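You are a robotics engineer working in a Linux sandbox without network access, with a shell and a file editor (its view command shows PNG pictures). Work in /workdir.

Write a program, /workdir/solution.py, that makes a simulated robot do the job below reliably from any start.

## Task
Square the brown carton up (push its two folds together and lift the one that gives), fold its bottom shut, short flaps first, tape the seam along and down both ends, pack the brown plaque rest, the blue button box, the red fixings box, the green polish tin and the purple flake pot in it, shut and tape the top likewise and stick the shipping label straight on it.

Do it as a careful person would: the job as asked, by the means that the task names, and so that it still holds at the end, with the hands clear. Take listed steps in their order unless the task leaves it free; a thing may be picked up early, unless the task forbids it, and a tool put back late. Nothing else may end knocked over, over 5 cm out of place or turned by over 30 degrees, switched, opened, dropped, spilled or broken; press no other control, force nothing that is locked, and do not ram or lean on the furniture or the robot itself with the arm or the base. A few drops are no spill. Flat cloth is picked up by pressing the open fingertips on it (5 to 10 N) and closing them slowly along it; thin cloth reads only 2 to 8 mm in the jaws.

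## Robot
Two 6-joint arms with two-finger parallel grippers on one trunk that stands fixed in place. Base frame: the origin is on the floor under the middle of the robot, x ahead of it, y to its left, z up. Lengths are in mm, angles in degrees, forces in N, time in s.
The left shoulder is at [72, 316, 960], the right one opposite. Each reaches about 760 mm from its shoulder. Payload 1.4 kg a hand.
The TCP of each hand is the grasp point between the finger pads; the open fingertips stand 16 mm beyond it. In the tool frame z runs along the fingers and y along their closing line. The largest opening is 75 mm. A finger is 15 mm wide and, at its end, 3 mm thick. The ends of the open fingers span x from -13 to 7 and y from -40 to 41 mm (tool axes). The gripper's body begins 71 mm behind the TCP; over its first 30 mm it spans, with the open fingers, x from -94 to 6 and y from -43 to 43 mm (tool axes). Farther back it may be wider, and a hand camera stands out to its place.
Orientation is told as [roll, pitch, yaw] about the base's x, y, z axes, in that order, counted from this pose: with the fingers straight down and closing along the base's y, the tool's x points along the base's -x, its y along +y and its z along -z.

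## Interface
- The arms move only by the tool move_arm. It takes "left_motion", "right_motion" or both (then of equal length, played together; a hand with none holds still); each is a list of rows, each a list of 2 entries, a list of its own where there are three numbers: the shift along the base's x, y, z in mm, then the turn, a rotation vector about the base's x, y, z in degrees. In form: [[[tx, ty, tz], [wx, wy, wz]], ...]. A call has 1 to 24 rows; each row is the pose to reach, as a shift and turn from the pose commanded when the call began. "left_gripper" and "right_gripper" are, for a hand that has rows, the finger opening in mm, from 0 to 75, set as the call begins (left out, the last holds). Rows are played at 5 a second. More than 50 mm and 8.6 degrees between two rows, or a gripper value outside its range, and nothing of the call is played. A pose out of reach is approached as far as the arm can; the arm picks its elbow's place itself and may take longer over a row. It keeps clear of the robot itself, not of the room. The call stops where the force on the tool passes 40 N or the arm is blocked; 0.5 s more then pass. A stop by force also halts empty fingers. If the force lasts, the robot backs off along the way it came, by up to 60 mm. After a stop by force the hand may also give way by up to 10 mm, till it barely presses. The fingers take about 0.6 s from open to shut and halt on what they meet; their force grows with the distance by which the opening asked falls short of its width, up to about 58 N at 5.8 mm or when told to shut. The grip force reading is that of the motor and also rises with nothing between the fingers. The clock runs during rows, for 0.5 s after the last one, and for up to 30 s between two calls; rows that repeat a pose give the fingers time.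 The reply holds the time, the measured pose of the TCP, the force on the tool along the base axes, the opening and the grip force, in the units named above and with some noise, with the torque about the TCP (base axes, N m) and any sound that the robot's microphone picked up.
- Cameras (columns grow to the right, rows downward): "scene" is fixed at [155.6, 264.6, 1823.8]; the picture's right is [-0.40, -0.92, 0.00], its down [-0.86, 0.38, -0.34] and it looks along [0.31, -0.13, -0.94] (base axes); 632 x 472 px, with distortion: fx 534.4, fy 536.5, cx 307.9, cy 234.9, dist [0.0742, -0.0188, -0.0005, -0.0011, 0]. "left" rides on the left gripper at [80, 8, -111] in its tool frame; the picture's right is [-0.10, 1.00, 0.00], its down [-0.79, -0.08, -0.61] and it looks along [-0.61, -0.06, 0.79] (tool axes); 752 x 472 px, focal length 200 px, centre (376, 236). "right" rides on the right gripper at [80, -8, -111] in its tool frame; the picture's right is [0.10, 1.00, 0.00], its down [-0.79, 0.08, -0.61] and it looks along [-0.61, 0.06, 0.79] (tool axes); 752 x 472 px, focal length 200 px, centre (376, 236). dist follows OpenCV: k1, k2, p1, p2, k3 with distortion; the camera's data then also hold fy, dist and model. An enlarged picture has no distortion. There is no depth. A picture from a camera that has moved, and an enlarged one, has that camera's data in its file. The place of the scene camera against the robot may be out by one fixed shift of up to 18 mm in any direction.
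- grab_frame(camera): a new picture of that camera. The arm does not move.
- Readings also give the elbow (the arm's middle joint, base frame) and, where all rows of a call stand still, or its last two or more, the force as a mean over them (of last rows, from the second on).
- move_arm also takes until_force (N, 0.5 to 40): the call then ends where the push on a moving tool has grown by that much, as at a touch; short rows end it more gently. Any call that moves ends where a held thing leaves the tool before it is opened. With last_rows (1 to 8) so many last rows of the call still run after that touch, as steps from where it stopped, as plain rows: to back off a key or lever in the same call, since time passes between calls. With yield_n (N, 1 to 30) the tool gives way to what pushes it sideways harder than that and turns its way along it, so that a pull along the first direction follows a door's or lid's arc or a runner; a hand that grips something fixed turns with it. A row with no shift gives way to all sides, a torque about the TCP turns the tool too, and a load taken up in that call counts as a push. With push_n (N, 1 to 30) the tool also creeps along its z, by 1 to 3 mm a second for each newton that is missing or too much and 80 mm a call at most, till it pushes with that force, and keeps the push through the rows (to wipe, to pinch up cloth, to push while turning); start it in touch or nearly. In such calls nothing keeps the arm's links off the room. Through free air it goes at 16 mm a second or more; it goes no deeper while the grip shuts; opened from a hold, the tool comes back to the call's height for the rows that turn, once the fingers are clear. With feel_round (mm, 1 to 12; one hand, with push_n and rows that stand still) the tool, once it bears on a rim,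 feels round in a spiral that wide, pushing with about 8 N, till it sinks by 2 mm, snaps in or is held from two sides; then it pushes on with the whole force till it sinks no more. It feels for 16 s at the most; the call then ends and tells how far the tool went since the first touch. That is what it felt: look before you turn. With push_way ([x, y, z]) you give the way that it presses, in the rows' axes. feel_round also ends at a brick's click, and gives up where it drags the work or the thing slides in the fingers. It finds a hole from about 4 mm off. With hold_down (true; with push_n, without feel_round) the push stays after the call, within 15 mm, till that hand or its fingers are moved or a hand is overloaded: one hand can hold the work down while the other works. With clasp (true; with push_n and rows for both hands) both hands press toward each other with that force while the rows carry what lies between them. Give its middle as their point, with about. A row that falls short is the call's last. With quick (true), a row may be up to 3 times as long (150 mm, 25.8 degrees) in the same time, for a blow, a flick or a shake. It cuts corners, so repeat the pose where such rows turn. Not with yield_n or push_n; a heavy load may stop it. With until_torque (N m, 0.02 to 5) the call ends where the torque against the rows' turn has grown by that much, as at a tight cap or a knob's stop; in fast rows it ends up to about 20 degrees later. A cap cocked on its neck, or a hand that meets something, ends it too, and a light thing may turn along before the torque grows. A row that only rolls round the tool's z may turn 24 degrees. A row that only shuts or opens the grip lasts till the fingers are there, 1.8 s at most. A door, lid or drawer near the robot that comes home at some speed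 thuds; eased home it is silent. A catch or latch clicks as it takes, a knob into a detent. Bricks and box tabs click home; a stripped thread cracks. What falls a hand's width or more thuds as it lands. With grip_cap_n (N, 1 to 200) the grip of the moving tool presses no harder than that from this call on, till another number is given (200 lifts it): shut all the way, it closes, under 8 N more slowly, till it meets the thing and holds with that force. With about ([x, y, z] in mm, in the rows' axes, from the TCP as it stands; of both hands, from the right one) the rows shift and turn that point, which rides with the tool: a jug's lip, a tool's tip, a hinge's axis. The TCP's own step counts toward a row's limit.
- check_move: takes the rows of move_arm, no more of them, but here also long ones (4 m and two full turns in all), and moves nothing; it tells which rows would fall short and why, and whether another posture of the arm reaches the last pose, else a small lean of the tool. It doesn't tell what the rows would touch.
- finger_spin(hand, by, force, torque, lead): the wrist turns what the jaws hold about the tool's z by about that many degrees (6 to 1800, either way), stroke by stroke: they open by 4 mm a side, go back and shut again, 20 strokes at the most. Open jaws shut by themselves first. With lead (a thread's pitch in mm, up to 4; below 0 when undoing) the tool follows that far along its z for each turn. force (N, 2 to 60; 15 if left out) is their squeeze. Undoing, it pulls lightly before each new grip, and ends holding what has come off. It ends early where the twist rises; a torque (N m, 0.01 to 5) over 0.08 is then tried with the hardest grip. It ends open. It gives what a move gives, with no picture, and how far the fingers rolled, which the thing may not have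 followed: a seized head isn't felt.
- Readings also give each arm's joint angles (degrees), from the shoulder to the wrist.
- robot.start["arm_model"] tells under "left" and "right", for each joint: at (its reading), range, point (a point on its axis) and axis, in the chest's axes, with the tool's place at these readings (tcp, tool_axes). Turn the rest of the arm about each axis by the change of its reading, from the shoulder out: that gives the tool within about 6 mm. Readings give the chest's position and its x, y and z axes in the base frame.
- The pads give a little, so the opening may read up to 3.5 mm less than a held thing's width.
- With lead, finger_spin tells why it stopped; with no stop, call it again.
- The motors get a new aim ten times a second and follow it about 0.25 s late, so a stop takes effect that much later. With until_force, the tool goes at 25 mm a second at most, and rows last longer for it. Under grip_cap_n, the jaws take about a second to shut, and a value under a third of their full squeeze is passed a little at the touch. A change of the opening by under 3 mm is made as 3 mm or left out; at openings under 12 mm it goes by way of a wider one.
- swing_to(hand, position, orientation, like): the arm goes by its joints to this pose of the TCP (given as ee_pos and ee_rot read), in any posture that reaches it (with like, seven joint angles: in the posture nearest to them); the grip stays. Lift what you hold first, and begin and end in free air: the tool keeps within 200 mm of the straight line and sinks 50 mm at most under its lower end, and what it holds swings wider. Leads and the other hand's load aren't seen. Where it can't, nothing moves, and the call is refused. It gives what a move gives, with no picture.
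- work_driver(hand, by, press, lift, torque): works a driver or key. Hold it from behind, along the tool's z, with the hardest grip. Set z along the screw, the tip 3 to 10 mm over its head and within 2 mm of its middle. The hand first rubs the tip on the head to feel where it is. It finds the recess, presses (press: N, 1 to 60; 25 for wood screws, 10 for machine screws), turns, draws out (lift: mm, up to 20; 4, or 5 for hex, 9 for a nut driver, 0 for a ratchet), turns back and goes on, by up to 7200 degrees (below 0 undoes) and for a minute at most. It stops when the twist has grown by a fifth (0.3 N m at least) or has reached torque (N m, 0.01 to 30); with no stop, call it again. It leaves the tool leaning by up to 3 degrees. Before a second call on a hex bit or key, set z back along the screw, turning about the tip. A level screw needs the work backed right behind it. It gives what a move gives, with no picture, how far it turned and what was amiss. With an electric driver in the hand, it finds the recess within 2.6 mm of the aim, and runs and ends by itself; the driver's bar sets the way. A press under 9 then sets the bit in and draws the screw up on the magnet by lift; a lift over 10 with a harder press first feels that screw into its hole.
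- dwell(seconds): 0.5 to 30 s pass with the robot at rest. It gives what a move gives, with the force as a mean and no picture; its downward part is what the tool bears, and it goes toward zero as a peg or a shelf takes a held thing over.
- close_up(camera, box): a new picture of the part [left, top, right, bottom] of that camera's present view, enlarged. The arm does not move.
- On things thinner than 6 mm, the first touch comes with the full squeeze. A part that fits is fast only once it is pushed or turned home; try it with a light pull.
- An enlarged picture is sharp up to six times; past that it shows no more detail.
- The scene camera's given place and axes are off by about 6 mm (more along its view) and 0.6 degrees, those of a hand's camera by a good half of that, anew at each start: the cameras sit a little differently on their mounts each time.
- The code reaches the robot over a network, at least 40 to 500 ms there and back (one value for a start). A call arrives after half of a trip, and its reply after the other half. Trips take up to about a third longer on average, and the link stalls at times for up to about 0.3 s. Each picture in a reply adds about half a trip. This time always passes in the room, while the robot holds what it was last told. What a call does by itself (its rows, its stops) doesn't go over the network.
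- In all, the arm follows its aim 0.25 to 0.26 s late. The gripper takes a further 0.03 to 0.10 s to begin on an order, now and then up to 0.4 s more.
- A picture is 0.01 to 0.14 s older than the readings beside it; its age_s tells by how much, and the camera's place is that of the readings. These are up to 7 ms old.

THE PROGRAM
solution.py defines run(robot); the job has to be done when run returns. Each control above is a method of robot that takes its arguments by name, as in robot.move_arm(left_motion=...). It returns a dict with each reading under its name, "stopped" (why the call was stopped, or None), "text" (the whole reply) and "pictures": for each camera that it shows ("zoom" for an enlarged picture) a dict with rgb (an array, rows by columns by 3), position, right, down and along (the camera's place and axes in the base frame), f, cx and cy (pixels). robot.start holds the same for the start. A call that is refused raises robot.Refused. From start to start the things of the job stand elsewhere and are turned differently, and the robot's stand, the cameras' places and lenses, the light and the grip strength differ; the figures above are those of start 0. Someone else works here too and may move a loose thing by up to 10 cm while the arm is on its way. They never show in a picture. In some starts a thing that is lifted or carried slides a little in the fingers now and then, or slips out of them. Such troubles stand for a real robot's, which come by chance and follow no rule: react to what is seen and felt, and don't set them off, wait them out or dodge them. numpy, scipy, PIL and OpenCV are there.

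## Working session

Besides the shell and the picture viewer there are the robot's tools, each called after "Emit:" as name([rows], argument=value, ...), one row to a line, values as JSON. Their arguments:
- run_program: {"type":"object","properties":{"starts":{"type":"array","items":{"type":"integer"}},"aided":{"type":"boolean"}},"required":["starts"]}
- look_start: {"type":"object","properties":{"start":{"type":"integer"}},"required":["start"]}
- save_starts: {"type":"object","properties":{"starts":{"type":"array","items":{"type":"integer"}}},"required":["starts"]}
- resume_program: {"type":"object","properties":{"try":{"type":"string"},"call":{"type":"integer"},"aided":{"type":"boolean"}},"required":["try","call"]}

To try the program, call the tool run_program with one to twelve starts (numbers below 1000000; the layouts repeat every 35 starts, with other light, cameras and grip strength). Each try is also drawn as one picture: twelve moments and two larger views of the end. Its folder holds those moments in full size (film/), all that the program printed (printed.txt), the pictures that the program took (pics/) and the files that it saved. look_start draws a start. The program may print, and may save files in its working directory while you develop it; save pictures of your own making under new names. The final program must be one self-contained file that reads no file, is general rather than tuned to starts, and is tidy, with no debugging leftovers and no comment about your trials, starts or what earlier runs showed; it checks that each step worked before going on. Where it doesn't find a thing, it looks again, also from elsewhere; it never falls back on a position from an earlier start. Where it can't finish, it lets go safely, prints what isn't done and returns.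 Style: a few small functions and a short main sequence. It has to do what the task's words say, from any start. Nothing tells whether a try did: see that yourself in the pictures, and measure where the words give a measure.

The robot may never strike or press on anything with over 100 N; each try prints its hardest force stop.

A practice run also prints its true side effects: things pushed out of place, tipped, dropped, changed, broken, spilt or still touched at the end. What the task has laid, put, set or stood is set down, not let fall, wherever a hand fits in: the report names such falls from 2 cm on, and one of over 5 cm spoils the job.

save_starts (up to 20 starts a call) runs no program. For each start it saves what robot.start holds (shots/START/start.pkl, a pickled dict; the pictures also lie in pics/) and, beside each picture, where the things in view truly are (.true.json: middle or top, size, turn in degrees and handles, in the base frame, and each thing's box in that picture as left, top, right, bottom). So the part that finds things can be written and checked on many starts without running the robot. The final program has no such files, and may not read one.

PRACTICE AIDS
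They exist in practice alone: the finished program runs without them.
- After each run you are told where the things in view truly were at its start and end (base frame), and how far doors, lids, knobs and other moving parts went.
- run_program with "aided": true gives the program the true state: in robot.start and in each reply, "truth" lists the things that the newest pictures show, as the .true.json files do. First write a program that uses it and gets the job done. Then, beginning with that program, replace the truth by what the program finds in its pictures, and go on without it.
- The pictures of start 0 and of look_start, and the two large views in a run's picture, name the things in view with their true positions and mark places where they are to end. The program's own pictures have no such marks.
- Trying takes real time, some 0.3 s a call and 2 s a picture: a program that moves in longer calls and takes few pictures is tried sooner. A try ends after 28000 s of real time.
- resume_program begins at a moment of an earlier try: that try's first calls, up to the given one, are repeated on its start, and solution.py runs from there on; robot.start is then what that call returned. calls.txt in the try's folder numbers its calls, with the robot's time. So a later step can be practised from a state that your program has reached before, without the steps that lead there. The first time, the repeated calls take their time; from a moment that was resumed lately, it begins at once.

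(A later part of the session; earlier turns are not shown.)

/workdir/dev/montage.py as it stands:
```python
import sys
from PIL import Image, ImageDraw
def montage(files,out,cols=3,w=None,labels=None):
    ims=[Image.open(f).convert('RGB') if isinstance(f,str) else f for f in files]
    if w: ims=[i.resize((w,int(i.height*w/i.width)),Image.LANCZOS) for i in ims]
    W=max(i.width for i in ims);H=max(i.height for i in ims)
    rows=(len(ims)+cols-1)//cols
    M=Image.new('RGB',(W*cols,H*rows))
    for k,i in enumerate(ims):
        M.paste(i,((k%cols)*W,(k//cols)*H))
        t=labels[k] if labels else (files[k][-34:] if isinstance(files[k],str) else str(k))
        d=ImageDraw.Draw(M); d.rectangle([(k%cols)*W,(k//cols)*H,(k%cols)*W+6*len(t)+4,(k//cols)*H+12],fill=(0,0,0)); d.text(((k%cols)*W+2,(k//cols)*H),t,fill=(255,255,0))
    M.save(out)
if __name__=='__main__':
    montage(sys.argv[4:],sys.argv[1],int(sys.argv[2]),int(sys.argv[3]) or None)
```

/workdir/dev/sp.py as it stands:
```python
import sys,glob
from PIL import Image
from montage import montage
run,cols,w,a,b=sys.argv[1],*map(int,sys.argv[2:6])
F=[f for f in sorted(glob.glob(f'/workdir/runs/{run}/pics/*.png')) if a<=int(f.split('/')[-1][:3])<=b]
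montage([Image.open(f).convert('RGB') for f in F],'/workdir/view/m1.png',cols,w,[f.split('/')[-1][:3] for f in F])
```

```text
start 155: the program ran to its end; ended at 893 s after 400 calls; force stops 0; side effects: none; picture: runs/096_start155/film.png
truly, at the start (base frame, mm): brown carton middle [314.0, 56.0, 742.0], turned -90.0 degrees; brown plaque rest middle [645.0, 355.0, 767.0], turned -86.0 degrees; brown carton inside top [270.0, 56.0, 828.0], turned -90.0 degrees; blue button box middle [403.0, 382.0, 769.0], turned -86.0 degrees; red fixings box middle [494.0, 303.0, 770.0], turned -86.0 degrees; green polish tin middle [567.0, 389.0, 766.0], turned -86.0 degrees; purple flake pot middle [489.0, 408.0, 774.0], turned -86.0 degrees; shipping label middle [294.0, -481.0, 830.0], turned -89.0 degrees; brown carton back wall middle [313.0, -114.0, 752.0], turned to 178.0 degrees (shut 90.0, open 0.0); brown carton back bottom flap middle [220.0, -114.0, 752.0], turned to 0.0 degrees (shut 90.0, open 0.0); brown carton front bottom flap middle [221.0, 56.0, 742.0], turned to 0.0 degrees (shut 90.0, open 0.0); brown carton left wall middle [315.0, 91.0, 749.0], turned to 2.0 degrees (shut 90.0, open 0.0); brown carton left bottom flap middle [225.0, 91.0, 749.0], turned to 0.0 degrees (shut 90.0, open 0.0); brown carton back top flap middle [407.0, -115.0, 752.0], turned to 0.0 degrees (shut 90.0, open 0.0); brown carton front top flap middle [408.0, 55.0, 742.0], turned to 0.0 degrees (shut 90.0, open 0.0); brown carton left top flap middle [405.0, 90.0, 749.0], turned to 0.0 degrees (shut 90.0, open 0.0)
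truly, at the end (base frame, mm): brown carton middle [464.0, -129.0, 792.0], turned -169.0 degrees; brown plaque rest middle [484.0, -76.0, 759.0], turned -169.0 degrees; brown carton inside top [448.0, -44.0, 748.0], turned -169.0 degrees; red fixings box middle [383.0, -94.0, 762.0], turned -170.0 degrees; shipping label middle [447.0, -78.0, 845.0], turned -78.0 degrees; red tape gun middle [337.0, -327.0, 784.0], turned 0.0 degrees; brown carton right top flap middle [371.0, -59.0, 839.0], turned to 90.0 degrees (shut 90.0, open 0.0); brown carton front top flap middle [456.0, -87.0, 843.0], turned to 90.2 degrees (shut 90.0, open 0.0); label feeder middle [320.0, -480.0, 792.0], turned -89.0 degrees; brown carton right wall middle [328.0, -67.0, 792.0], turned to 89.8 degrees (shut 90.0, open 0.0); packing board middle [337.0, -408.0, 747.0], turned -89.0 degrees; brown carton back top flap middle [440.0, -1.0, 843.0], turned to 90.2 degrees (shut 90.0, open 0.0); brown carton back wall middle [431.0, 41.0, 792.0], turned to 90.2 degrees (shut 90.0, open 0.0); brown carton left top flap middle [525.0, -29.0, 839.0], turned to 90.0 degrees (shut 90.0, open 0.0); order board middle [515.0, 355.0, 747.0], turned -86.0 degrees; brown carton front bottom flap middle [456.0, -87.0, 742.0], turned to 90.0 degrees (shut 90.0, open 0.0)
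truly, parts that move: brown carton back wall turns from 90 (shut) to 0 (open) degrees: 178 at the start, 45 to 178 on the way, 90.2 at the end; brown carton back bottom flap turns from 90 (shut) to 0 (open) degrees: 0 at the start, 0 to 90.3 on the way, 90 at the end; brown carton front bottom flap turns from 90 (shut) to 0 (open) degrees: 0 at the start, 0 to 90.3 on the way, 90 at the end; brown carton left wall turns from 90 (shut) to 0 (open) degrees: 2 at the start, 2 to 120.1 on the way, 89.8 at the end; brown carton left bottom flap turns from 90 (shut) to 0 (open) degrees: 0 at the start, 0 to 144.4 on the way, 89.7 at the end; brown carton back top flap turns from 90 (shut) to 0 (open) degrees: 0 at the start, 0 to 90.3 on the way, 90.2 at the end; brown carton front top flap turns from 90 (shut) to 0 (open) degrees: 0 at the start, -6.4 to 90.3 on the way, 90.2 at the end; brown carton left top flap turns from 90 (shut) to 0 (open) degrees: 0 at the start, -75.9 to 137.2 on the way, 90 at the end
The carton is packed, taped and labelled.

start 156: the program ran to its end; ended at 929 s after 383 calls; force stops 0; side effects: none; picture: runs/096_start156/film.png
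truly, at the start (base frame, mm): brown carton middle [420.0, 75.0, 742.0], turned -94.0 degrees; brown plaque rest middle [467.0, 515.0, 767.0], turned 34.0 degrees; brown carton inside top [375.0, 78.0, 828.0], turned -94.0 degrees; blue button box middle [564.0, 291.0, 769.0], turned 34.0 degrees; red fixings box middle [587.0, 409.0, 770.0], turned 34.0 degrees; green polish tin middle [476.0, 431.0, 766.0], turned 34.0 degrees; purple flake pot middle [498.0, 353.0, 774.0], turned 34.0 degrees; shipping label middle [344.0, -437.0, 830.0], turned -91.0 degrees; label feeder middle [370.0, -437.0, 792.0], turned -91.0 degrees; packing board middle [390.0, -365.0, 747.0], turned -91.0 degrees; red tape gun middle [390.0, -280.0, 784.0], turned -1.0 degrees; brown carton right bottom flap middle [314.0, -123.0, 745.0], turned to -0.0 degrees (shut 90.0, open 0.0); brown carton right wall middle [404.0, -130.0, 745.0], turned to 2.0 degrees (shut 90.0, open 0.0); brown carton back bottom flap middle [313.0, -87.0, 752.0], turned to 0.0 degrees (shut 90.0, open 0.0); brown carton back wall middle [407.0, -95.0, 752.0], turned to 178.0 degrees (shut 90.0, open 0.0); brown carton back top flap middle [500.0, -102.0, 752.0], turned to 0.0 degrees (shut 90.0, open 0.0)
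truly, at the end (base frame, mm): brown carton middle [455.0, -140.0, 792.0], turned -171.0 degrees; brown carton inside top [443.0, -54.0, 748.0], turned -171.0 degrees; blue button box middle [497.0, -19.0, 761.0], turned -172.0 degrees; shipping label middle [445.0, -95.0, 845.0], turned -82.0 degrees; red tape gun middle [384.0, -280.0, 784.0], turned -3.0 degrees; brown carton right top flap middle [365.0, -66.0, 839.0], turned to 90.0 degrees (shut 90.0, open 0.0); brown carton front top flap middle [449.0, -97.0, 843.0], turned to 90.3 degrees (shut 90.0, open 0.0); label feeder middle [370.0, -437.0, 792.0], turned -91.0 degrees; brown carton right wall middle [322.0, -72.0, 792.0], turned to 89.8 degrees (shut 90.0, open 0.0); packing board middle [390.0, -365.0, 747.0], turned -91.0 degrees; brown carton back top flap middle [436.0, -11.0, 843.0], turned to 90.2 degrees (shut 90.0, open 0.0); brown carton left top flap middle [520.0, -43.0, 839.0], turned to 90.0 degrees (shut 90.0, open 0.0); brown carton back wall middle [429.0, 32.0, 792.0], turned to 90.2 degrees (shut 90.0, open 0.0); order board middle [531.0, 402.0, 747.0], turned 34.0 degrees; brown carton front bottom flap middle [449.0, -97.0, 742.0], turned to 90.0 degrees (shut 90.0, open 0.0)
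truly, parts that move: brown carton right bottom flap turns from 90 (shut) to 0 (open) degrees: -0 at the start, -0 to 143.5 on the way, 89.7 at the end; brown carton right wall turns from 90 (shut) to 0 (open) degrees: 2 at the start, 2 to 135 on the way, 89.8 at the end; brown carton back bottom flap turns from 90 (shut) to 0 (open) degrees: 0 at the start, 0 to 90.3 on the way, 90 at the end; brown carton back wall turns from 90 (shut) to 0 (open) degrees: 178 at the start, 45 to 178 on the way, 90.2 at the end; brown carton back top flap turns from 90 (shut) to 0 (open) degrees: 0 at the start, 0 to 90.3 on the way, 90.2 at the end; brown carton left wall turns from 90 (shut) to 0 (open) degrees: 2 at the start, 2 to 118.5 on the way, 89.8 at the end; brown carton left top flap turns from 90 (shut) to 0 (open) degrees: 0 at the start, -76.1 to 137.2 on the way, 90 at the end; brown carton left bottom flap turns from 90 (shut) to 0 (open) degrees: 0 at the start, 0 to 145 on the way, 89.7 at the end
The carton is packed, taped and labelled.

start 157: the program ran to its end; ended at 927 s after 383 calls; force stops 0; side effects: none; picture: runs/096_start157/film.png
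truly, at the start (base frame, mm): brown plaque rest middle [453.0, 349.0, 767.0], turned 97.0 degrees; brown carton inside top [489.0, 95.0, 828.0], turned -94.0 degrees; blue button box middle [697.0, 335.0, 769.0], turned 97.0 degrees; red fixings box middle [601.0, 408.0, 770.0], turned 97.0 degrees; green polish tin middle [532.0, 319.0, 766.0], turned 97.0 degrees; purple flake pot middle [612.0, 304.0, 774.0], turned 97.0 degrees; shipping label middle [449.0, -467.0, 830.0], turned -93.0 degrees; brown carton back bottom flap middle [429.0, -71.0, 752.0], turned to 0.0 degrees (shut 90.0, open 0.0); brown carton right bottom flap middle [430.0, -107.0, 745.0], turned to -0.0 degrees (shut 90.0, open 0.0); brown carton front bottom flap middle [440.0, 98.0, 742.0], turned to 0.0 degrees (shut 90.0, open 0.0); brown carton left bottom flap middle [446.0, 133.0, 749.0], turned to 0.0 degrees (shut 90.0, open 0.0); brown carton back wall middle [522.0, -77.0, 752.0], turned to 178.0 degrees (shut 90.0, open 0.0); brown carton left wall middle [536.0, 127.0, 749.0], turned to 2.0 degrees (shut 90.0, open 0.0); brown carton back top flap middle [616.0, -83.0, 752.0], turned to 0.0 degrees (shut 90.0, open 0.0); red tape gun middle [501.0, -312.0, 784.0], turned -3.0 degrees
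truly, at the end (base frame, mm): brown carton middle [470.0, -126.0, 792.0], turned -169.0 degrees; brown carton inside top [453.0, -41.0, 748.0], turned -169.0 degrees; blue button box middle [509.0, -3.0, 761.0], turned -170.0 degrees; purple flake pot middle [426.0, -23.0, 765.0], turned -10.0 degrees; shipping label middle [459.0, -77.0, 845.0], turned -78.0 degrees; brown carton right top flap middle [376.0, -56.0, 839.0], turned to 90.0 degrees (shut 90.0, open 0.0); brown carton front top flap middle [462.0, -84.0, 843.0], turned to 90.2 degrees (shut 90.0, open 0.0); brown carton right wall middle [334.0, -64.0, 792.0], turned to 89.8 degrees (shut 90.0, open 0.0); red tape gun middle [497.0, -311.0, 784.0], turned -5.0 degrees; brown carton back top flap middle [445.0, 2.0, 843.0], turned to 90.2 degrees (shut 90.0, open 0.0); label feeder middle [475.0, -468.0, 792.0], turned -93.0 degrees; brown carton back wall middle [437.0, 45.0, 792.0], turned to 90.2 degrees (shut 90.0, open 0.0); packing board middle [498.0, -397.0, 747.0], turned -93.0 degrees; brown carton left top flap middle [531.0, -26.0, 839.0], turned to 90.0 degrees (shut 90.0, open 0.0); brown carton front bottom flap middle [462.0, -84.0, 742.0], turned to 90.0 degrees (shut 90.0, open 0.0)
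truly, parts that move: brown carton back bottom flap turns from 90 (shut) to 0 (open) degrees: 0 at the start, 0 to 90.3 on the way, 90 at the end; brown carton right bottom flap turns from 90 (shut) to 0 (open) degrees: -0 at the start, -0 to 143.7 on the way, 89.7 at the end; brown carton front bottom flap turns from 90 (shut) to 0 (open) degrees: 0 at the start, 0 to 90.3 on the way, 90 at the end; brown carton left bottom flap turns from 90 (shut) to 0 (open) degrees: 0 at the start, 0 to 145 on the way, 89.7 at the end; brown carton back wall turns from 90 (shut) to 0 (open) degrees: 178 at the start, 45 to 178 on the way, 90.2 at the end; brown carton left wall turns from 90 (shut) to 0 (open) degrees: 2 at the start, 2 to 121.8 on the way, 89.8 at the end; brown carton back top flap turns from 90 (shut) to 0 (open) degrees: 0 at the start, -0.2 to 90.3 on the way, 90.2 at the end; brown carton left top flap turns from 90 (shut) to 0 (open) degrees: 0 at the start, -76.4 to 137.3 on the way, 90 at the end
The carton is packed, taped and labelled.
```

```bash
cd /workdir/dev; cp ../solution.py solution_096.py; tail -32 ../runs/096_start148/calls.txt | tr '\n' ';'; ls ../runs/096_start148/pics | grep png | tail -14 | tr '\n' ' '; python sp.py 096_start148 3 450 262 275
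```

```text
208 531.9 s close_up;209 532.5 s close_up;210 538.7 s move_arm;211 539.1 s close_up;212 541.9 s move_arm;213 542.3 s close_up;214 545.8 s move_arm;215 549.3 s move_arm;216 552.0 s move_arm;217 553.7 s move_arm;218 555.6 s move_arm;219 556.9 s move_arm;220 557.3 s close_up;221 559.4 s move_arm;222 559.8 s close_up;223 561.8 s move_arm;224 562.2 s close_up;225 565.9 s move_arm;226 567.0 s swing_to;227 568.1 s swing_to;228 568.5 s close_up;229 569.1 s close_up;230 569.8 s close_up;231 575.2 s move_arm;232 575.6 s close_up;233 577.6 s move_arm;234 578.0 s close_up;235 580.2 s move_arm;236 580.6 s close_up;237 582.9 s move_arm;238 584.7 s move_arm;239 587.6 s move_arm;243_zoom.png 244_zoom.png 245_zoom.png 248_zoom.png 250_zoom.png 257_zoom.png 259_zoom.png 261_zoom.png 266_zoom.png 267_zoom.png 268_zoom.png 270_zoom.png 272_zoom.png 274_zoom.png 
```

View /workdir/view/m1.png

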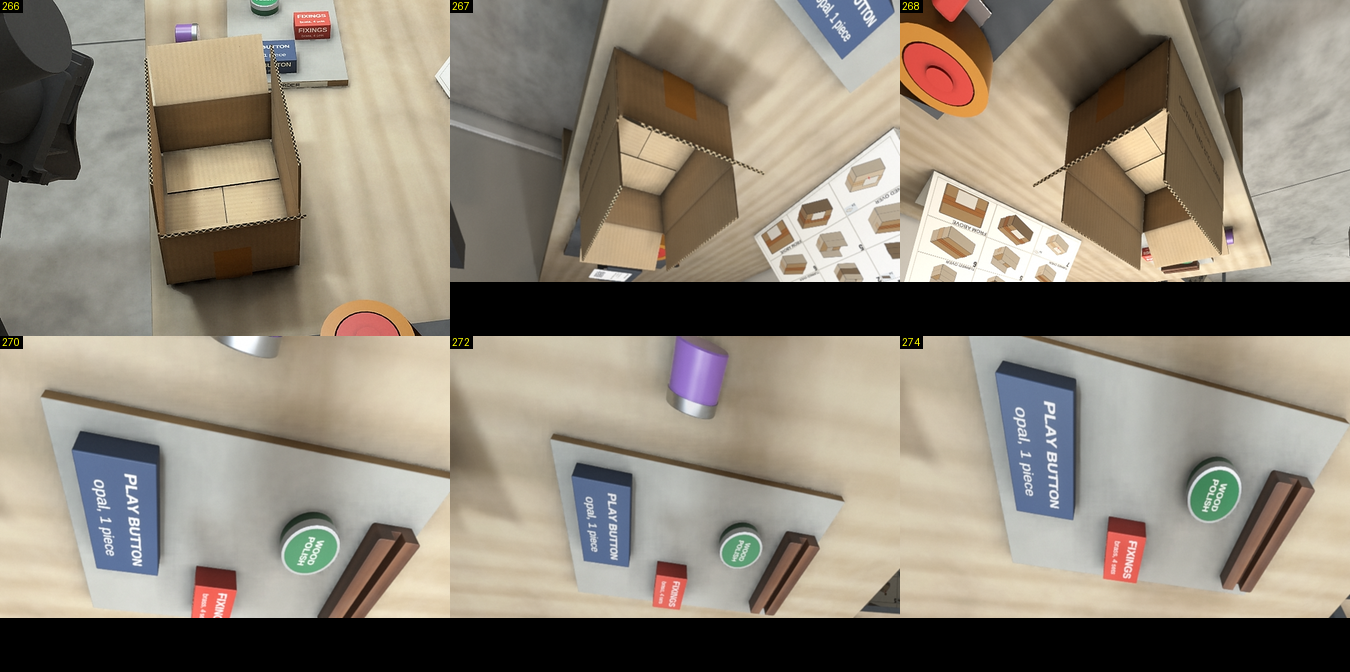

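```bash
cd /workdir; cmp solution.py dev/solution_096.py && echo same; wc -l solution.py; wc -l dev/src/*; cat dev/src/5_pack*
```

```text
same
1524 solution.py
  460 dev/src/1_core.py
  141 dev/src/2_calib.py
  225 dev/src/3_vision.py
  459 dev/src/4_steps.py
  206 dev/src/5_pack.py
   33 dev/src/9_main.py
 1524 total
# ---------------------------------------------------------------- packing

PAD, GRIP_HEIGHT = 8 * Z, 15
SPREAD = {angle: standing(UPRIGHT, (angle, 0)) for angle in (-35, -40)}
# Each thing's place in the carton, with the tilt and lean at which the hand fits in there.
BERTHS = dict(zip(ITEMS, [(40, 30, 0, 12), (-24, 55, -7, 0), (38, -76, 38, 8), (-24, -80, 40, 0), (-24, -24, 12, 0)]))


def spread_flaps(rig, bench):
    """Bends the short flaps outward to let a hand in."""
    def flap(hand, angle, up=0):
        point = (0, SIDE[hand] * (LENGTH / 2 - 4 + 55 * sin(angle)), UPRIGHT + DEPTH + 55 * cos(angle) + up)
        return bench.carton.aim(point, finger(hand, 10))

    for _ in range(3):
        with rig.backing_off():
            rig.both(flap, [(-45, 80), (-45,)], grip=0)
            rig.both(flap, [(0,), (30,), (60,), (90,)], step=20, rest=10)
            rig.both(flap, [(30, 10), (30, 90)])
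        if see_carton(rig, bench, {0: standing(UPRIGHT), **SPREAD}) < 0:
            return
    raise Failed("the short flaps do not stay spread")


def from_shoulder(place):
    """The place's distance and direction from the left arm's foot."""
    return np.hypot(place.x - 60, place.y - 300), np.degrees(np.arctan2(place.y - 300, place.x - 60))


def floor_under(bench, item, place):
    return BOARD * bench.order.covers(place, 200 + item.width, 320 + item.width)


def hemmed_in(bench, item, place):
    """Whether another thing is in the way of fingers that close on this one along the place's y."""
    others = np.concatenate([rim(other.shape(), seen) for other, seen in bench.items.items() if other != item])
    x, y, _ = place.local(others).T
    return ((abs(x + 5) < 20) & (abs(y) < item.width / 2 + 18)).any()


def grasp_for(rig, bench, item, place):
    """A grasp within reach and clear of the carton, tilted as nearly as may be as for packing: tilt and aim."""
    yaws = place.yaw + vec(0, 180) if item.outline is rectangle else from_shoulder(place)[1] + vec(0, -30, 30, -60, -90)
    yaws = [yaw for yaw in yaws if not hemmed_in(bench, item, place._replace(yaw=yaw))] or yaws
    bulges = vec((-95, 45, -60), (-95, -45, -60), (100, 20, -130), (100, -10, -130)) - PAD
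    height = floor_under(bench, item, place) + GRIP_HEIGHT
    for tilt in sorted(range(-6, 52, 3), key=lambda tilt: abs(tilt - BERTHS[item][2])):
        for lean in (0, 7, -7):
            for yaw in yaws:
                aim = Aim(place.at(z=height + abs(lean) / 3), pointing(yaw, tilt, lean), at=PAD)
                if rig.room("left", aim) > 1 and (aim.point + bulges @ aim.axes.T)[:, 1].min() > bench.carton.y + 185:
                    return tilt, aim


def draw_nearer(rig, item, place):
    """Hooks a fingertip over the far edge of the thing, near one end, and rakes it toward the arm."""
    def hook(back, up, force=ZERO):
        lean = np.interp(distance + beyond - back, (600, 700, 745), (28, 48, 66))
        return hitch.aim((beyond - back, 0, BOARD + item.height + up), pointing(90, 0, -lean), force)

    hitch = min((place.moved(end * .25 * item.length) for end in (1, -1)), key=from_shoulder)
    distance, direction = from_shoulder(hitch)
    hitch, way = hitch._replace(yaw=direction), np.interp(distance, (520, 700), (60, 130))
    beyond = 11 + next(x for x in range(item.length) if not place.covers(hitch.moved(x), item.length, item.width))
    rig.move([hook(30, 120), hook(0, 20)], grip=0)
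    rig.move([hook(0, -4, -Z), hook(10, -4, vec(-2, 0, -2)), hook(way, -6, vec(-2, 0, -2)), hook(way, 10)], step=8)
    rig.move([hook(way, 100)])
    return Place(*(place.at() - way * hitch.axes[:, 0])[:2], place.yaw)


def above_item(place):
    distance, direction = from_shoulder(place)
    return Aim(place.at(z=30), pointing(direction, np.interp(distance, (300, 720), (0, 50))), at=vec(20, 0, 200))


def take_item(rig, bench, item):
    """Grips the thing and gives the hand's tilt."""
    def shape_at(place):
        return item.shape(floor_under(bench, item, place))

    opening, carton = min(item.width + 24, 75), corners_of(SPREAD, bench.carton)
    for attempt in range(8):
        place = bench.items[item] = home_in(rig, "left", opening, item.name, shape_at, above_item, bench.items[item],
                                            twist=item.twist, clutter=carton)
        grasp = grasp_for(rig, bench, item, place)
        if not grasp:
            bench.items[item] = draw_nearer(rig, item, place)
            continue
        tilt, aim = grasp
        rig.move([aim.shifted(190 * Z), aim.shifted(65 * Z)], rest=1)
        if attempt < 3 and not still_there(rig, "left", shape_at(place), place):
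            rig.move([aim.shifted(190 * Z)])
            continue
        rig.move([aim], step=9, rest=1)
        if rig.take("left", Load(aim, item.width), 15):
            return tilt
        rig.grip("left", 75)
        rig.move(rig.shifted("left", 190 * Z))
    raise Failed(f"the {item.name} cannot be gripped")


def put_item(rig, carton, item, taken_at):
    """Lowers the thing to its berth. Taken at another tilt, it lands on one end and swivels flat in the fingers."""
    def inside(up, slant=0, share=1):
        shift = item.length / 2 * vec(0, np.sign(slant) * (cos(slant) - 1), sin(abs(slant)))
        return carton.aim(vec(share * x, y, 2 * CARD + GRIP_HEIGHT + up) + shift, pointing(-90, tilt, lean), at=PAD)

    x, y, tilt, lean = BERTHS[item]
    rig.move(rig.shifted("left", 30 * Z, 210 * Z))
    rig.swing(left=inside(215, taken_at - tilt, .5))
    rig.move([inside(110, 0, .5), inside(25, taken_at - tilt)], step=30)
    rig.move([inside(0, share * (taken_at - tilt)) for share in (1, .5, 0)], step=8, rest=1)
    rig.grip("left", item.width + 9)
    rig.move([inside(45), inside(110, 0, .5), inside(225, 0, .5)], step=30)


def shows_inside(rig, bench, item):
    """Whether the thing is seen in the carton, below where the hand let it go."""
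    shapes, tilt = {"packed": item.shape(2 * CARD)}, BERTHS[item][2]
    with suppress(Failed):
        rig.move(rig.shifted("left", 150 * sin(tilt) * Y), rest=1)
        bench.items[item] = locate(rig, item.name, shapes, bench.items[item], ["left"], 60, item.twist)[1]
        return bench.carton.covers(bench.items[item], WIDTH, LENGTH)
    return False


def pack_item(rig, bench, item):
    tilt = 0
    for _ in range(5):
        with rig.backing_off():
            if not rig.holds("left"):
                tilt = take_item(rig, bench, item)
            try:
                put_item(rig, bench.carton, item, tilt)
            finally:
                bench.items[item] = Place(*rig.where("left")[:2], bench.items[item].yaw)
        packed = not rig.holds("left") and shows_inside(rig, bench, item)
        see_carton(rig, bench, SPREAD)
        if packed:
            return
    raise Failed(f"the {item.name} cannot be packed")


def pack(rig, bench):
    bring(rig, bench, UPRIGHT, standing(UPRIGHT), bench.packing)
    spread_flaps(rig, bench)
    for item in sorted(ITEMS, key=lambda item: from_shoulder(bench.items[item])):
        pack_item(rig, bench, item)


# ---------------------------------------------------------------- the label

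TOP = UPRIGHT + DEPTH + 4


def take_label(rig, bench):
    """Pinches the label's free end, rising as that tilts in the fingers, and peels it off the feeder."""
    def at_end(place, x=-70, z=110):
        return place.aim((x, 0, LABEL_HEIGHT + z), pointing(-90, 0, 57))

    shape, place = label_shape(LABEL_HEIGHT), bench.label
    rig.swing(right=at_end(place))
    for height in (4, 0, 8):
        place = home_in(rig, "right", 36, "label", lambda _: shape, at_end, place)
        with rig.backing_off():
            rig.move(right=[at_end(place, -90, 50), at_end(place, -78, height)], rest=1)
            rig.move(right=[at_end(place, -42, height)], step=10, rest=1)
            rig.move(right=[at_end(place, -40, height + 5)], grip=12, rest=2)
            rig.move(right=[at_end(place, -39, 11)], grip=0, rest=4)
            rig.move(right=[at_end(place, x, z) for x, z in ((-38, 35), (-30, 60), (-40, 100))], step=6)
        rig.move(right=[at_end(place, -60, 140)], step=10, grip=0, rest=1)
        if glimpse(rig, {"on the feeder": shape}, place, ["right"], 115, 15)[1].score < UNMISTAKABLE:
            return
    raise Failed("the label cannot be taken off its feeder")


def stick_label(rig, goal):
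    """Lays the hanging label down from its far end, holds it while the fingers leave, and dabs it on."""
    def hang(x, z):
        return goal.aim((x, 0, TOP + z), pointing(-90, 0, 65))

    def dab(x, z=2, force=6, y=0):
        return goal.aim((x, y, TOP + z), finger("left", 50), -force * Z)

    rig.move([dab(40, 60, 0, 110)], rig.shifted("right", 30 * Z) + [hang(-35, 150), hang(-35, 90)], rest=1)
    rig.move(right=[hang(-33, 65), hang(-33, 45), hang(-37, 25), hang(-41, 10)], step=6)
    rig.move([dab(20, 30, 0), dab(20)], step=15, rest=2)
    rig.move(right=[hang(-41, 14)], grip=12, rest=3)
    rig.move(right=[hang(-75, 20)], step=6)
    rig.move(right=[hang(-120, 60)])
    for last, x in ((20, -5), (-5, -28), (-28, -48), (-48, 45)):
        rig.move([dab(last, 22, 0), dab(x, 22, 0), dab(x)], step=15, rest=1)
    rig.move([dab(45, 25, 0), dab(40, 60, 0, 110)])


def label(rig, bench):
    take_label(rig, bench)
    bench.carton = locate(rig, "carton", {"taped": taped(UPRIGHT)}, bench.carton, ["scene", "left"])[1]
    goal = bench.carton.moved(38, 0, 90)
    with rig.backing_off():
        stick_label(rig, goal)
    stand_back(rig, bench.spot.y)
    if not locate(rig, "label", {"stuck on": label_shape(TOP)}, goal, reach=30)[1].near(goal, 25, 8):
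        raise Failed("the label does not lie straight on the carton")
```

```bash
cd /workdir; cat dev/src/3_vision*
```

```text
# ---------------------------------------------------------------- shapes: lists of (corners, colour)

def rectangle(length, width, z, x=0, y=0, colour=None):
    return vec(x, y, z) + vec((1, 1, 0), (-1, 1, 0), (-1, -1, 0), (1, -1, 0)) * (length / 2, width / 2, 0), colour


def disc(length, width, z, x=0, y=0, colour=None):
    return vec(*[(x + length / 2 * cos(a), y + width / 2 * sin(a), z) for a in range(0, 360, 15)]), colour


def line(*ends):
    return vec(*ends), None


def rim(faces, place):
    """Points along the outline of a shape's first face."""
    corners = place.outer(faces[0][0])
    return np.concatenate(np.linspace(corners, np.roll(corners, 1, 0), 200 // len(corners)))


LENGTH, WIDTH, DEPTH, FLAP, CARD, TAPE = 240, 170, 101, 85, 3.5, 48
BOARD, FLAT_HEIGHT, GUN_HEIGHT, LABEL_HEIGHT = 15, 13.5, 44, 90
OPEN, SHUT = (0, 0), (90, 90)
WHITE, DARK, RED, ORANGE = (238, 234, 230), (75, 72, 72), (215, 60, 45), (205, 120, 45)

FLAT_CARTON = [rectangle(271, 410, 11), line((50, 35, 13), (135, 35, 13)), line((-50, 35, 13), (-135, 35, 13))]
TABLE_EDGE = [line(-550 * Y, 550 * Y)]
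PACKING_BOARD, ORDER_BOARD = [rectangle(340, 280, BOARD, colour=DARK)], [rectangle(200, 320, BOARD)]
ROLL = 39, 10
GUN = [disc(108, 108, 68, *ROLL, ORANGE), disc(108, 108, 20, *ROLL), disc(74, 74, 71, *ROLL, RED),
       disc(24, 24, 69, 142, -47), rectangle(121, 21, 58, -92.5, -18, RED), rectangle(121, 21, 30, -92.5, -18)]


class Item(namedtuple("Item", "name outline length width height top side slots", defaults=((),))):
    """A thing to be packed, with the colours of its top and its sides and the widths of slots along its top."""

    @property
    def twist(self):
        return 90 * (self.outline is rectangle)

    def shape(self, floor=BOARD):
        faces = [(self.width, self.height, self.top), (self.width, 0, self.side)]
        faces += [(slot, self.height, None) for slot in self.slots]
        return [self.outline(self.length, width, floor + z, colour=colour) for width, z, colour in faces]


ITEMS = [Item("brown plaque rest", rectangle, 130, 42, 24, (125, 85, 60), (90, 55, 40), (11,)),
         Item("blue button box", rectangle, 100, 56, 28, (75, 98, 140), (45, 62, 95)),
         Item("red fixings box", rectangle, 62, 42, 30, (240, 108, 92), (165, 45, 35)),
         Item("green polish tin", disc, 52, 52, 22, (70, 170, 105), None),
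         Item("purple flake pot", disc, 43, 43, 38, WHITE, (85, 60, 115))]


def label_shape(height):
    return [rectangle(114, 76, height, colour=WHITE)]


def standing(floor, upper=OPEN, shear=90):
    """The carton, its length along y and its walls from `floor` up; `upper` holds the short and long flaps' folds."""
    short, long = (WIDTH + CARD) / 2 * vec(sin(shear), -cos(shear), 0), (LENGTH + CARD) / 2 * Y
    ring = vec(short + long, long - short, -short - long, short - long) + (floor + DEPTH) * Z
    faces = []
    for a, b, fold, drop in zip(ring, np.roll(ring, -1, 0), upper * 2, (3, 0) * 2):
        flap, hinge = FLAP * (np.cross(Z, unit(b - a)) * sin(fold) + Z * cos(fold)), -drop * Z * (fold != 0)
        cut = CARD * unit(np.cross(flap, b - a))
        faces += [(vec(a, b, b + way, a + way) + start, None)
                  for start, way in ((0, -a[2] * Z), (hinge, flap), (hinge + flap - cut / 2, cut))]
    return faces


def taped(floor):
    return standing(floor, SHUT) + [rectangle(TAPE, LENGTH + 2 * CARD, floor + DEPTH + CARD)]


def lying(faces, middle, shear=90):
    """The standing carton, tipped toward the robot; the height `middle` comes to x = 0."""
    shift = vec(0, -WIDTH / 2 * cos(shear), WIDTH / 2 * sin(shear) + CARD)
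    return [((corners - middle * Z) @ turn(90 * Y) + shift, None) for corners, _ in faces]


# ---------------------------------------------------------------- finding things

def overhead(views, height, middle=(480, 0), reach=(400, 720), size=2):
    """The median of all views, redrawn from straight above for things of this height."""
    rows, columns = (np.arange(-r, r + size, size) for r in reach)
    grid = np.stack(np.broadcast_arrays(middle[0] - rows[:, None], middle[1] - columns, height), -1)
    layers, count = [], 0
    for view in views:
        pixels = view.pixels(grid)
        shown = view.shows(pixels)[..., None]
        layers.append(np.where(shown, sample(view.rgb, pixels), 255))
        count = count + shown
    rgb = np.take_along_axis(np.sort(layers, axis=0), count[None] // 2, axis=0)[0]
    return View("overhead", dict(rgb=rgb, position=(*middle, height + 1e5), right=-Y, down=-X, along=-Z,
                                 f=1e5 / size, cx=len(columns) / 2, cy=len(rows) / 2))


def hue(rgb):
    total = np.sum(rgb, -1, keepdims=True, dtype=np.float32) + 30
    return np.concatenate([np.float32(rgb) / total, .15 * np.log(total)], -1)


def unhidden(points, eye, faces):
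    """Which points no face hides from the eye."""
    seen, rays = np.ones(len(points), bool), unit(eye - points)
    for corners, _ in faces:
        if len(corners) > 2:
            sides = unit(np.roll(corners, -1, 0) - corners)
            normal = unit(np.cross(sides[0], sides[1]))
            reach = (corners[0] - points) @ normal / (rays @ normal + 1e-9)
            inset = np.cross(sides, (points + rays * reach[:, None])[:, None] - corners) @ normal
            seen &= (reach < 2) | (inset.min(1) < 2)
    return seen


def evidence(view, faces, place, grain):
    """What the view should show of a shape near this place: points, weights, tangents or None, map to read them in."""
    eye = place.local(view.eye)
    scale = view.focal[0] / np.linalg.norm(eye - faces[0][0].mean(0))
    blur = .6 * grain * scale
    sides = {tuple(np.round(a + b, 2)): (a, b - a)
             for corners, _ in faces for a, b in zip(corners, np.roll(corners, -1, 0))}.values()
    spacing = sum(np.linalg.norm(side) for _, side in sides) / (150 if grain > 4 else 500)
    points, tangents = np.swapaxes([(a + side * (i + .5) / n, unit(side)) for a, side in sides
                                    for n in [1 + int(np.linalg.norm(side) / spacing)] for i in range(n)], 0, 1)
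    seen = unhidden(points, eye, faces)
    # Edges that coincide in the picture count once.
    spots = view.pixels(place.outer(points[seen])) / (scale * spacing)
    lengths = spacing / np.exp(-distances(spots, spots) ** 2).sum(1).clip(1)
    yield points[seen], lengths, tangents[seen], blurred(view.edges, blur) * max(1, blur / 1.5)
    for corners, colour in faces:
        if colour:
            ring = np.r_[corners, (corners + np.roll(corners, 1, 0)) / 2] if len(corners) == 4 else corners[::2]
            points = np.concatenate([ring + share * (ring.mean(0) - ring) for share in (.15, .3, .6)])
            alike = np.exp(-((hue(view.rgb) - hue(colour)) ** 2).sum(2) / .09 ** 2)
            yield points[unhidden(points, eye, faces)], 1, None, blurred(alike, blur)


# `score` tells how well edges and colours match, `support` is the length of edges found less that of edges missed.
Fit = namedtuple("Fit", "place score support")
TRACE, FAINT, CLEAR, UNMISTAKABLE = .15, .22, .38, .85


def search(views, faces, guess, reach, twist, grain):
    """The best of the places on a grid round the guess."""
    radius = max(np.hypot(*corners[:, :2].T).max() for corners, _ in faces)
    xs, ys, yaws = (np.linspace(-r, r, 1 + 2 * int(np.ceil(r / step)))
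                    for r, step in ((reach, grain), (reach, grain), (twist, np.degrees(1.3 * grain / radius))))
    shifts = np.stack(np.meshgrid(xs, ys, 0), -1).reshape(-1, 1, 3) + guess.at()
    totals, support = np.zeros((2, len(yaws), len(shifts))), np.zeros(len(yaws))
    counts = np.ones_like(totals)
    for view in views:
        for points, weights, tangents, chart in evidence(view, faces, guess, grain):
            for i, yaw in enumerate(yaws if len(points) else []):
                frame = turn((guess.yaw + yaw) * Z).T
                pixels = view.pixels(points @ frame + shifts)
                values, shown = sample(chart, pixels), view.shows(pixels) * np.float32(weights)
                if tangents is not None:
                    ahead = view.pixels((points + tangents) @ frame + guess.at())
                    u, v = unit(ahead - pixels[len(shifts) // 2] + 1e-6).T
                    values = values[..., 0] * (v * v - u * u) - values[..., 1] * 2 * u * v
                    support[i] += ((values.clip(0, 1) * shown).max(0) - shown.max(0) / 2).sum()
                totals[int(tangents is None), i] += (values * shown).sum(1)
                counts[int(tangents is None), i] += shown.sum(1)
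    edges, colours = totals / counts.max((1, 2), keepdims=True)
    scores = edges * (np.sqrt(colours) if any(colour for _, colour in faces) else 1)
    i, k = np.unravel_index(scores.argmax(), scores.shape)
    return Fit(Place(*shifts[k, 0, :2], guess.yaw + yaws[i]), scores[i, k], support[i])


def fit(views, faces, guess, reach, twist):
    """Where the shape lies, within `reach` and `twist` of the guess."""
    radius = max(np.hypot(*corners[:, :2].T).max() for corners, _ in faces)
    for grain in (7, 2.3, .7):
        best = search(views, faces, guess, reach, twist, grain)
        guess, reach = best.place, grain * max(1.3, 280 / max(radius, 60))
        twist = min(twist, np.degrees(1.7 * grain / radius))
    return best


def best_fit(views, shapes, guess, reach, twist):
    fits = {state: fit(views, faces, guess, reach, twist) for state, faces in shapes.items()}
    return max(fits.items(), key=lambda pair: pair[1].support)


def corners_of(shapes, place):
    return place.outer(np.concatenate([corners for faces in shapes.values() for corners, _ in faces]))


def glimpse(rig, shapes, guess, cameras, reach, twist, clutter=None):
    """Given a thing's possible shapes by state: the state that new pictures show best, and its fit."""
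    region = np.concatenate([corners_of(shapes, guess) + .7 * reach * way for way in (X, -X, Y, -Y)])
    views = [rig.look(camera, region) for camera in cameras]
    if clutter is not None:
        for view in views:
            view.blank(clutter)
    return best_fit(views, shapes, guess, reach, twist)


def locate(rig, name, shapes, guess, cameras=CAMERAS, reach=115, twist=15, clutter=None):
    """Looks for a thing near the guess, then more widely and from elsewhere. Gives its state and place."""
    for shift in (ZERO, vec(-30, 0, 50), vec(70, 0, 20)):
        if shift.any():
            rig.move(**{hand: rig.shifted(hand, shift) for hand in SIDE if hand in cameras}, rest=1)
            reach, twist = reach + 60, max(twist, min(2.5 * twist, 90))
        state, (place, score, _) = glimpse(rig, shapes, guess, cameras, reach, twist, clutter)
        if score > CLEAR:
            return state, place
    raise Failed(f"the {name} is not to be seen")


def home_in(rig, hand, opening, name, shape_at, viewpoint, place, **options):
    """Looks at a thing from the viewpoint that goes with its place, till two looks agree."""
    for _ in range(5):
        rig.move(**{hand: [viewpoint(place)]}, grip=opening, rest=2)
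        guess, place = place, locate(rig, name, {"at rest": shape_at(place)}, place, [hand], **options)[1]
        if place.near(guess, 9, 6):
            return place
    raise Stopped(f"the looks at the {name} do not agree")


def still_there(rig, hand, shape, place):
    """A last look, just before the fingers go round a thing."""
    found = glimpse(rig, {"at rest": shape}, place, [hand], 25, 4)[1]
    return found.score > TRACE and abs((found.place.at() - place.at()) @ rig.aim[hand].axes[:, 1]) < 12
```

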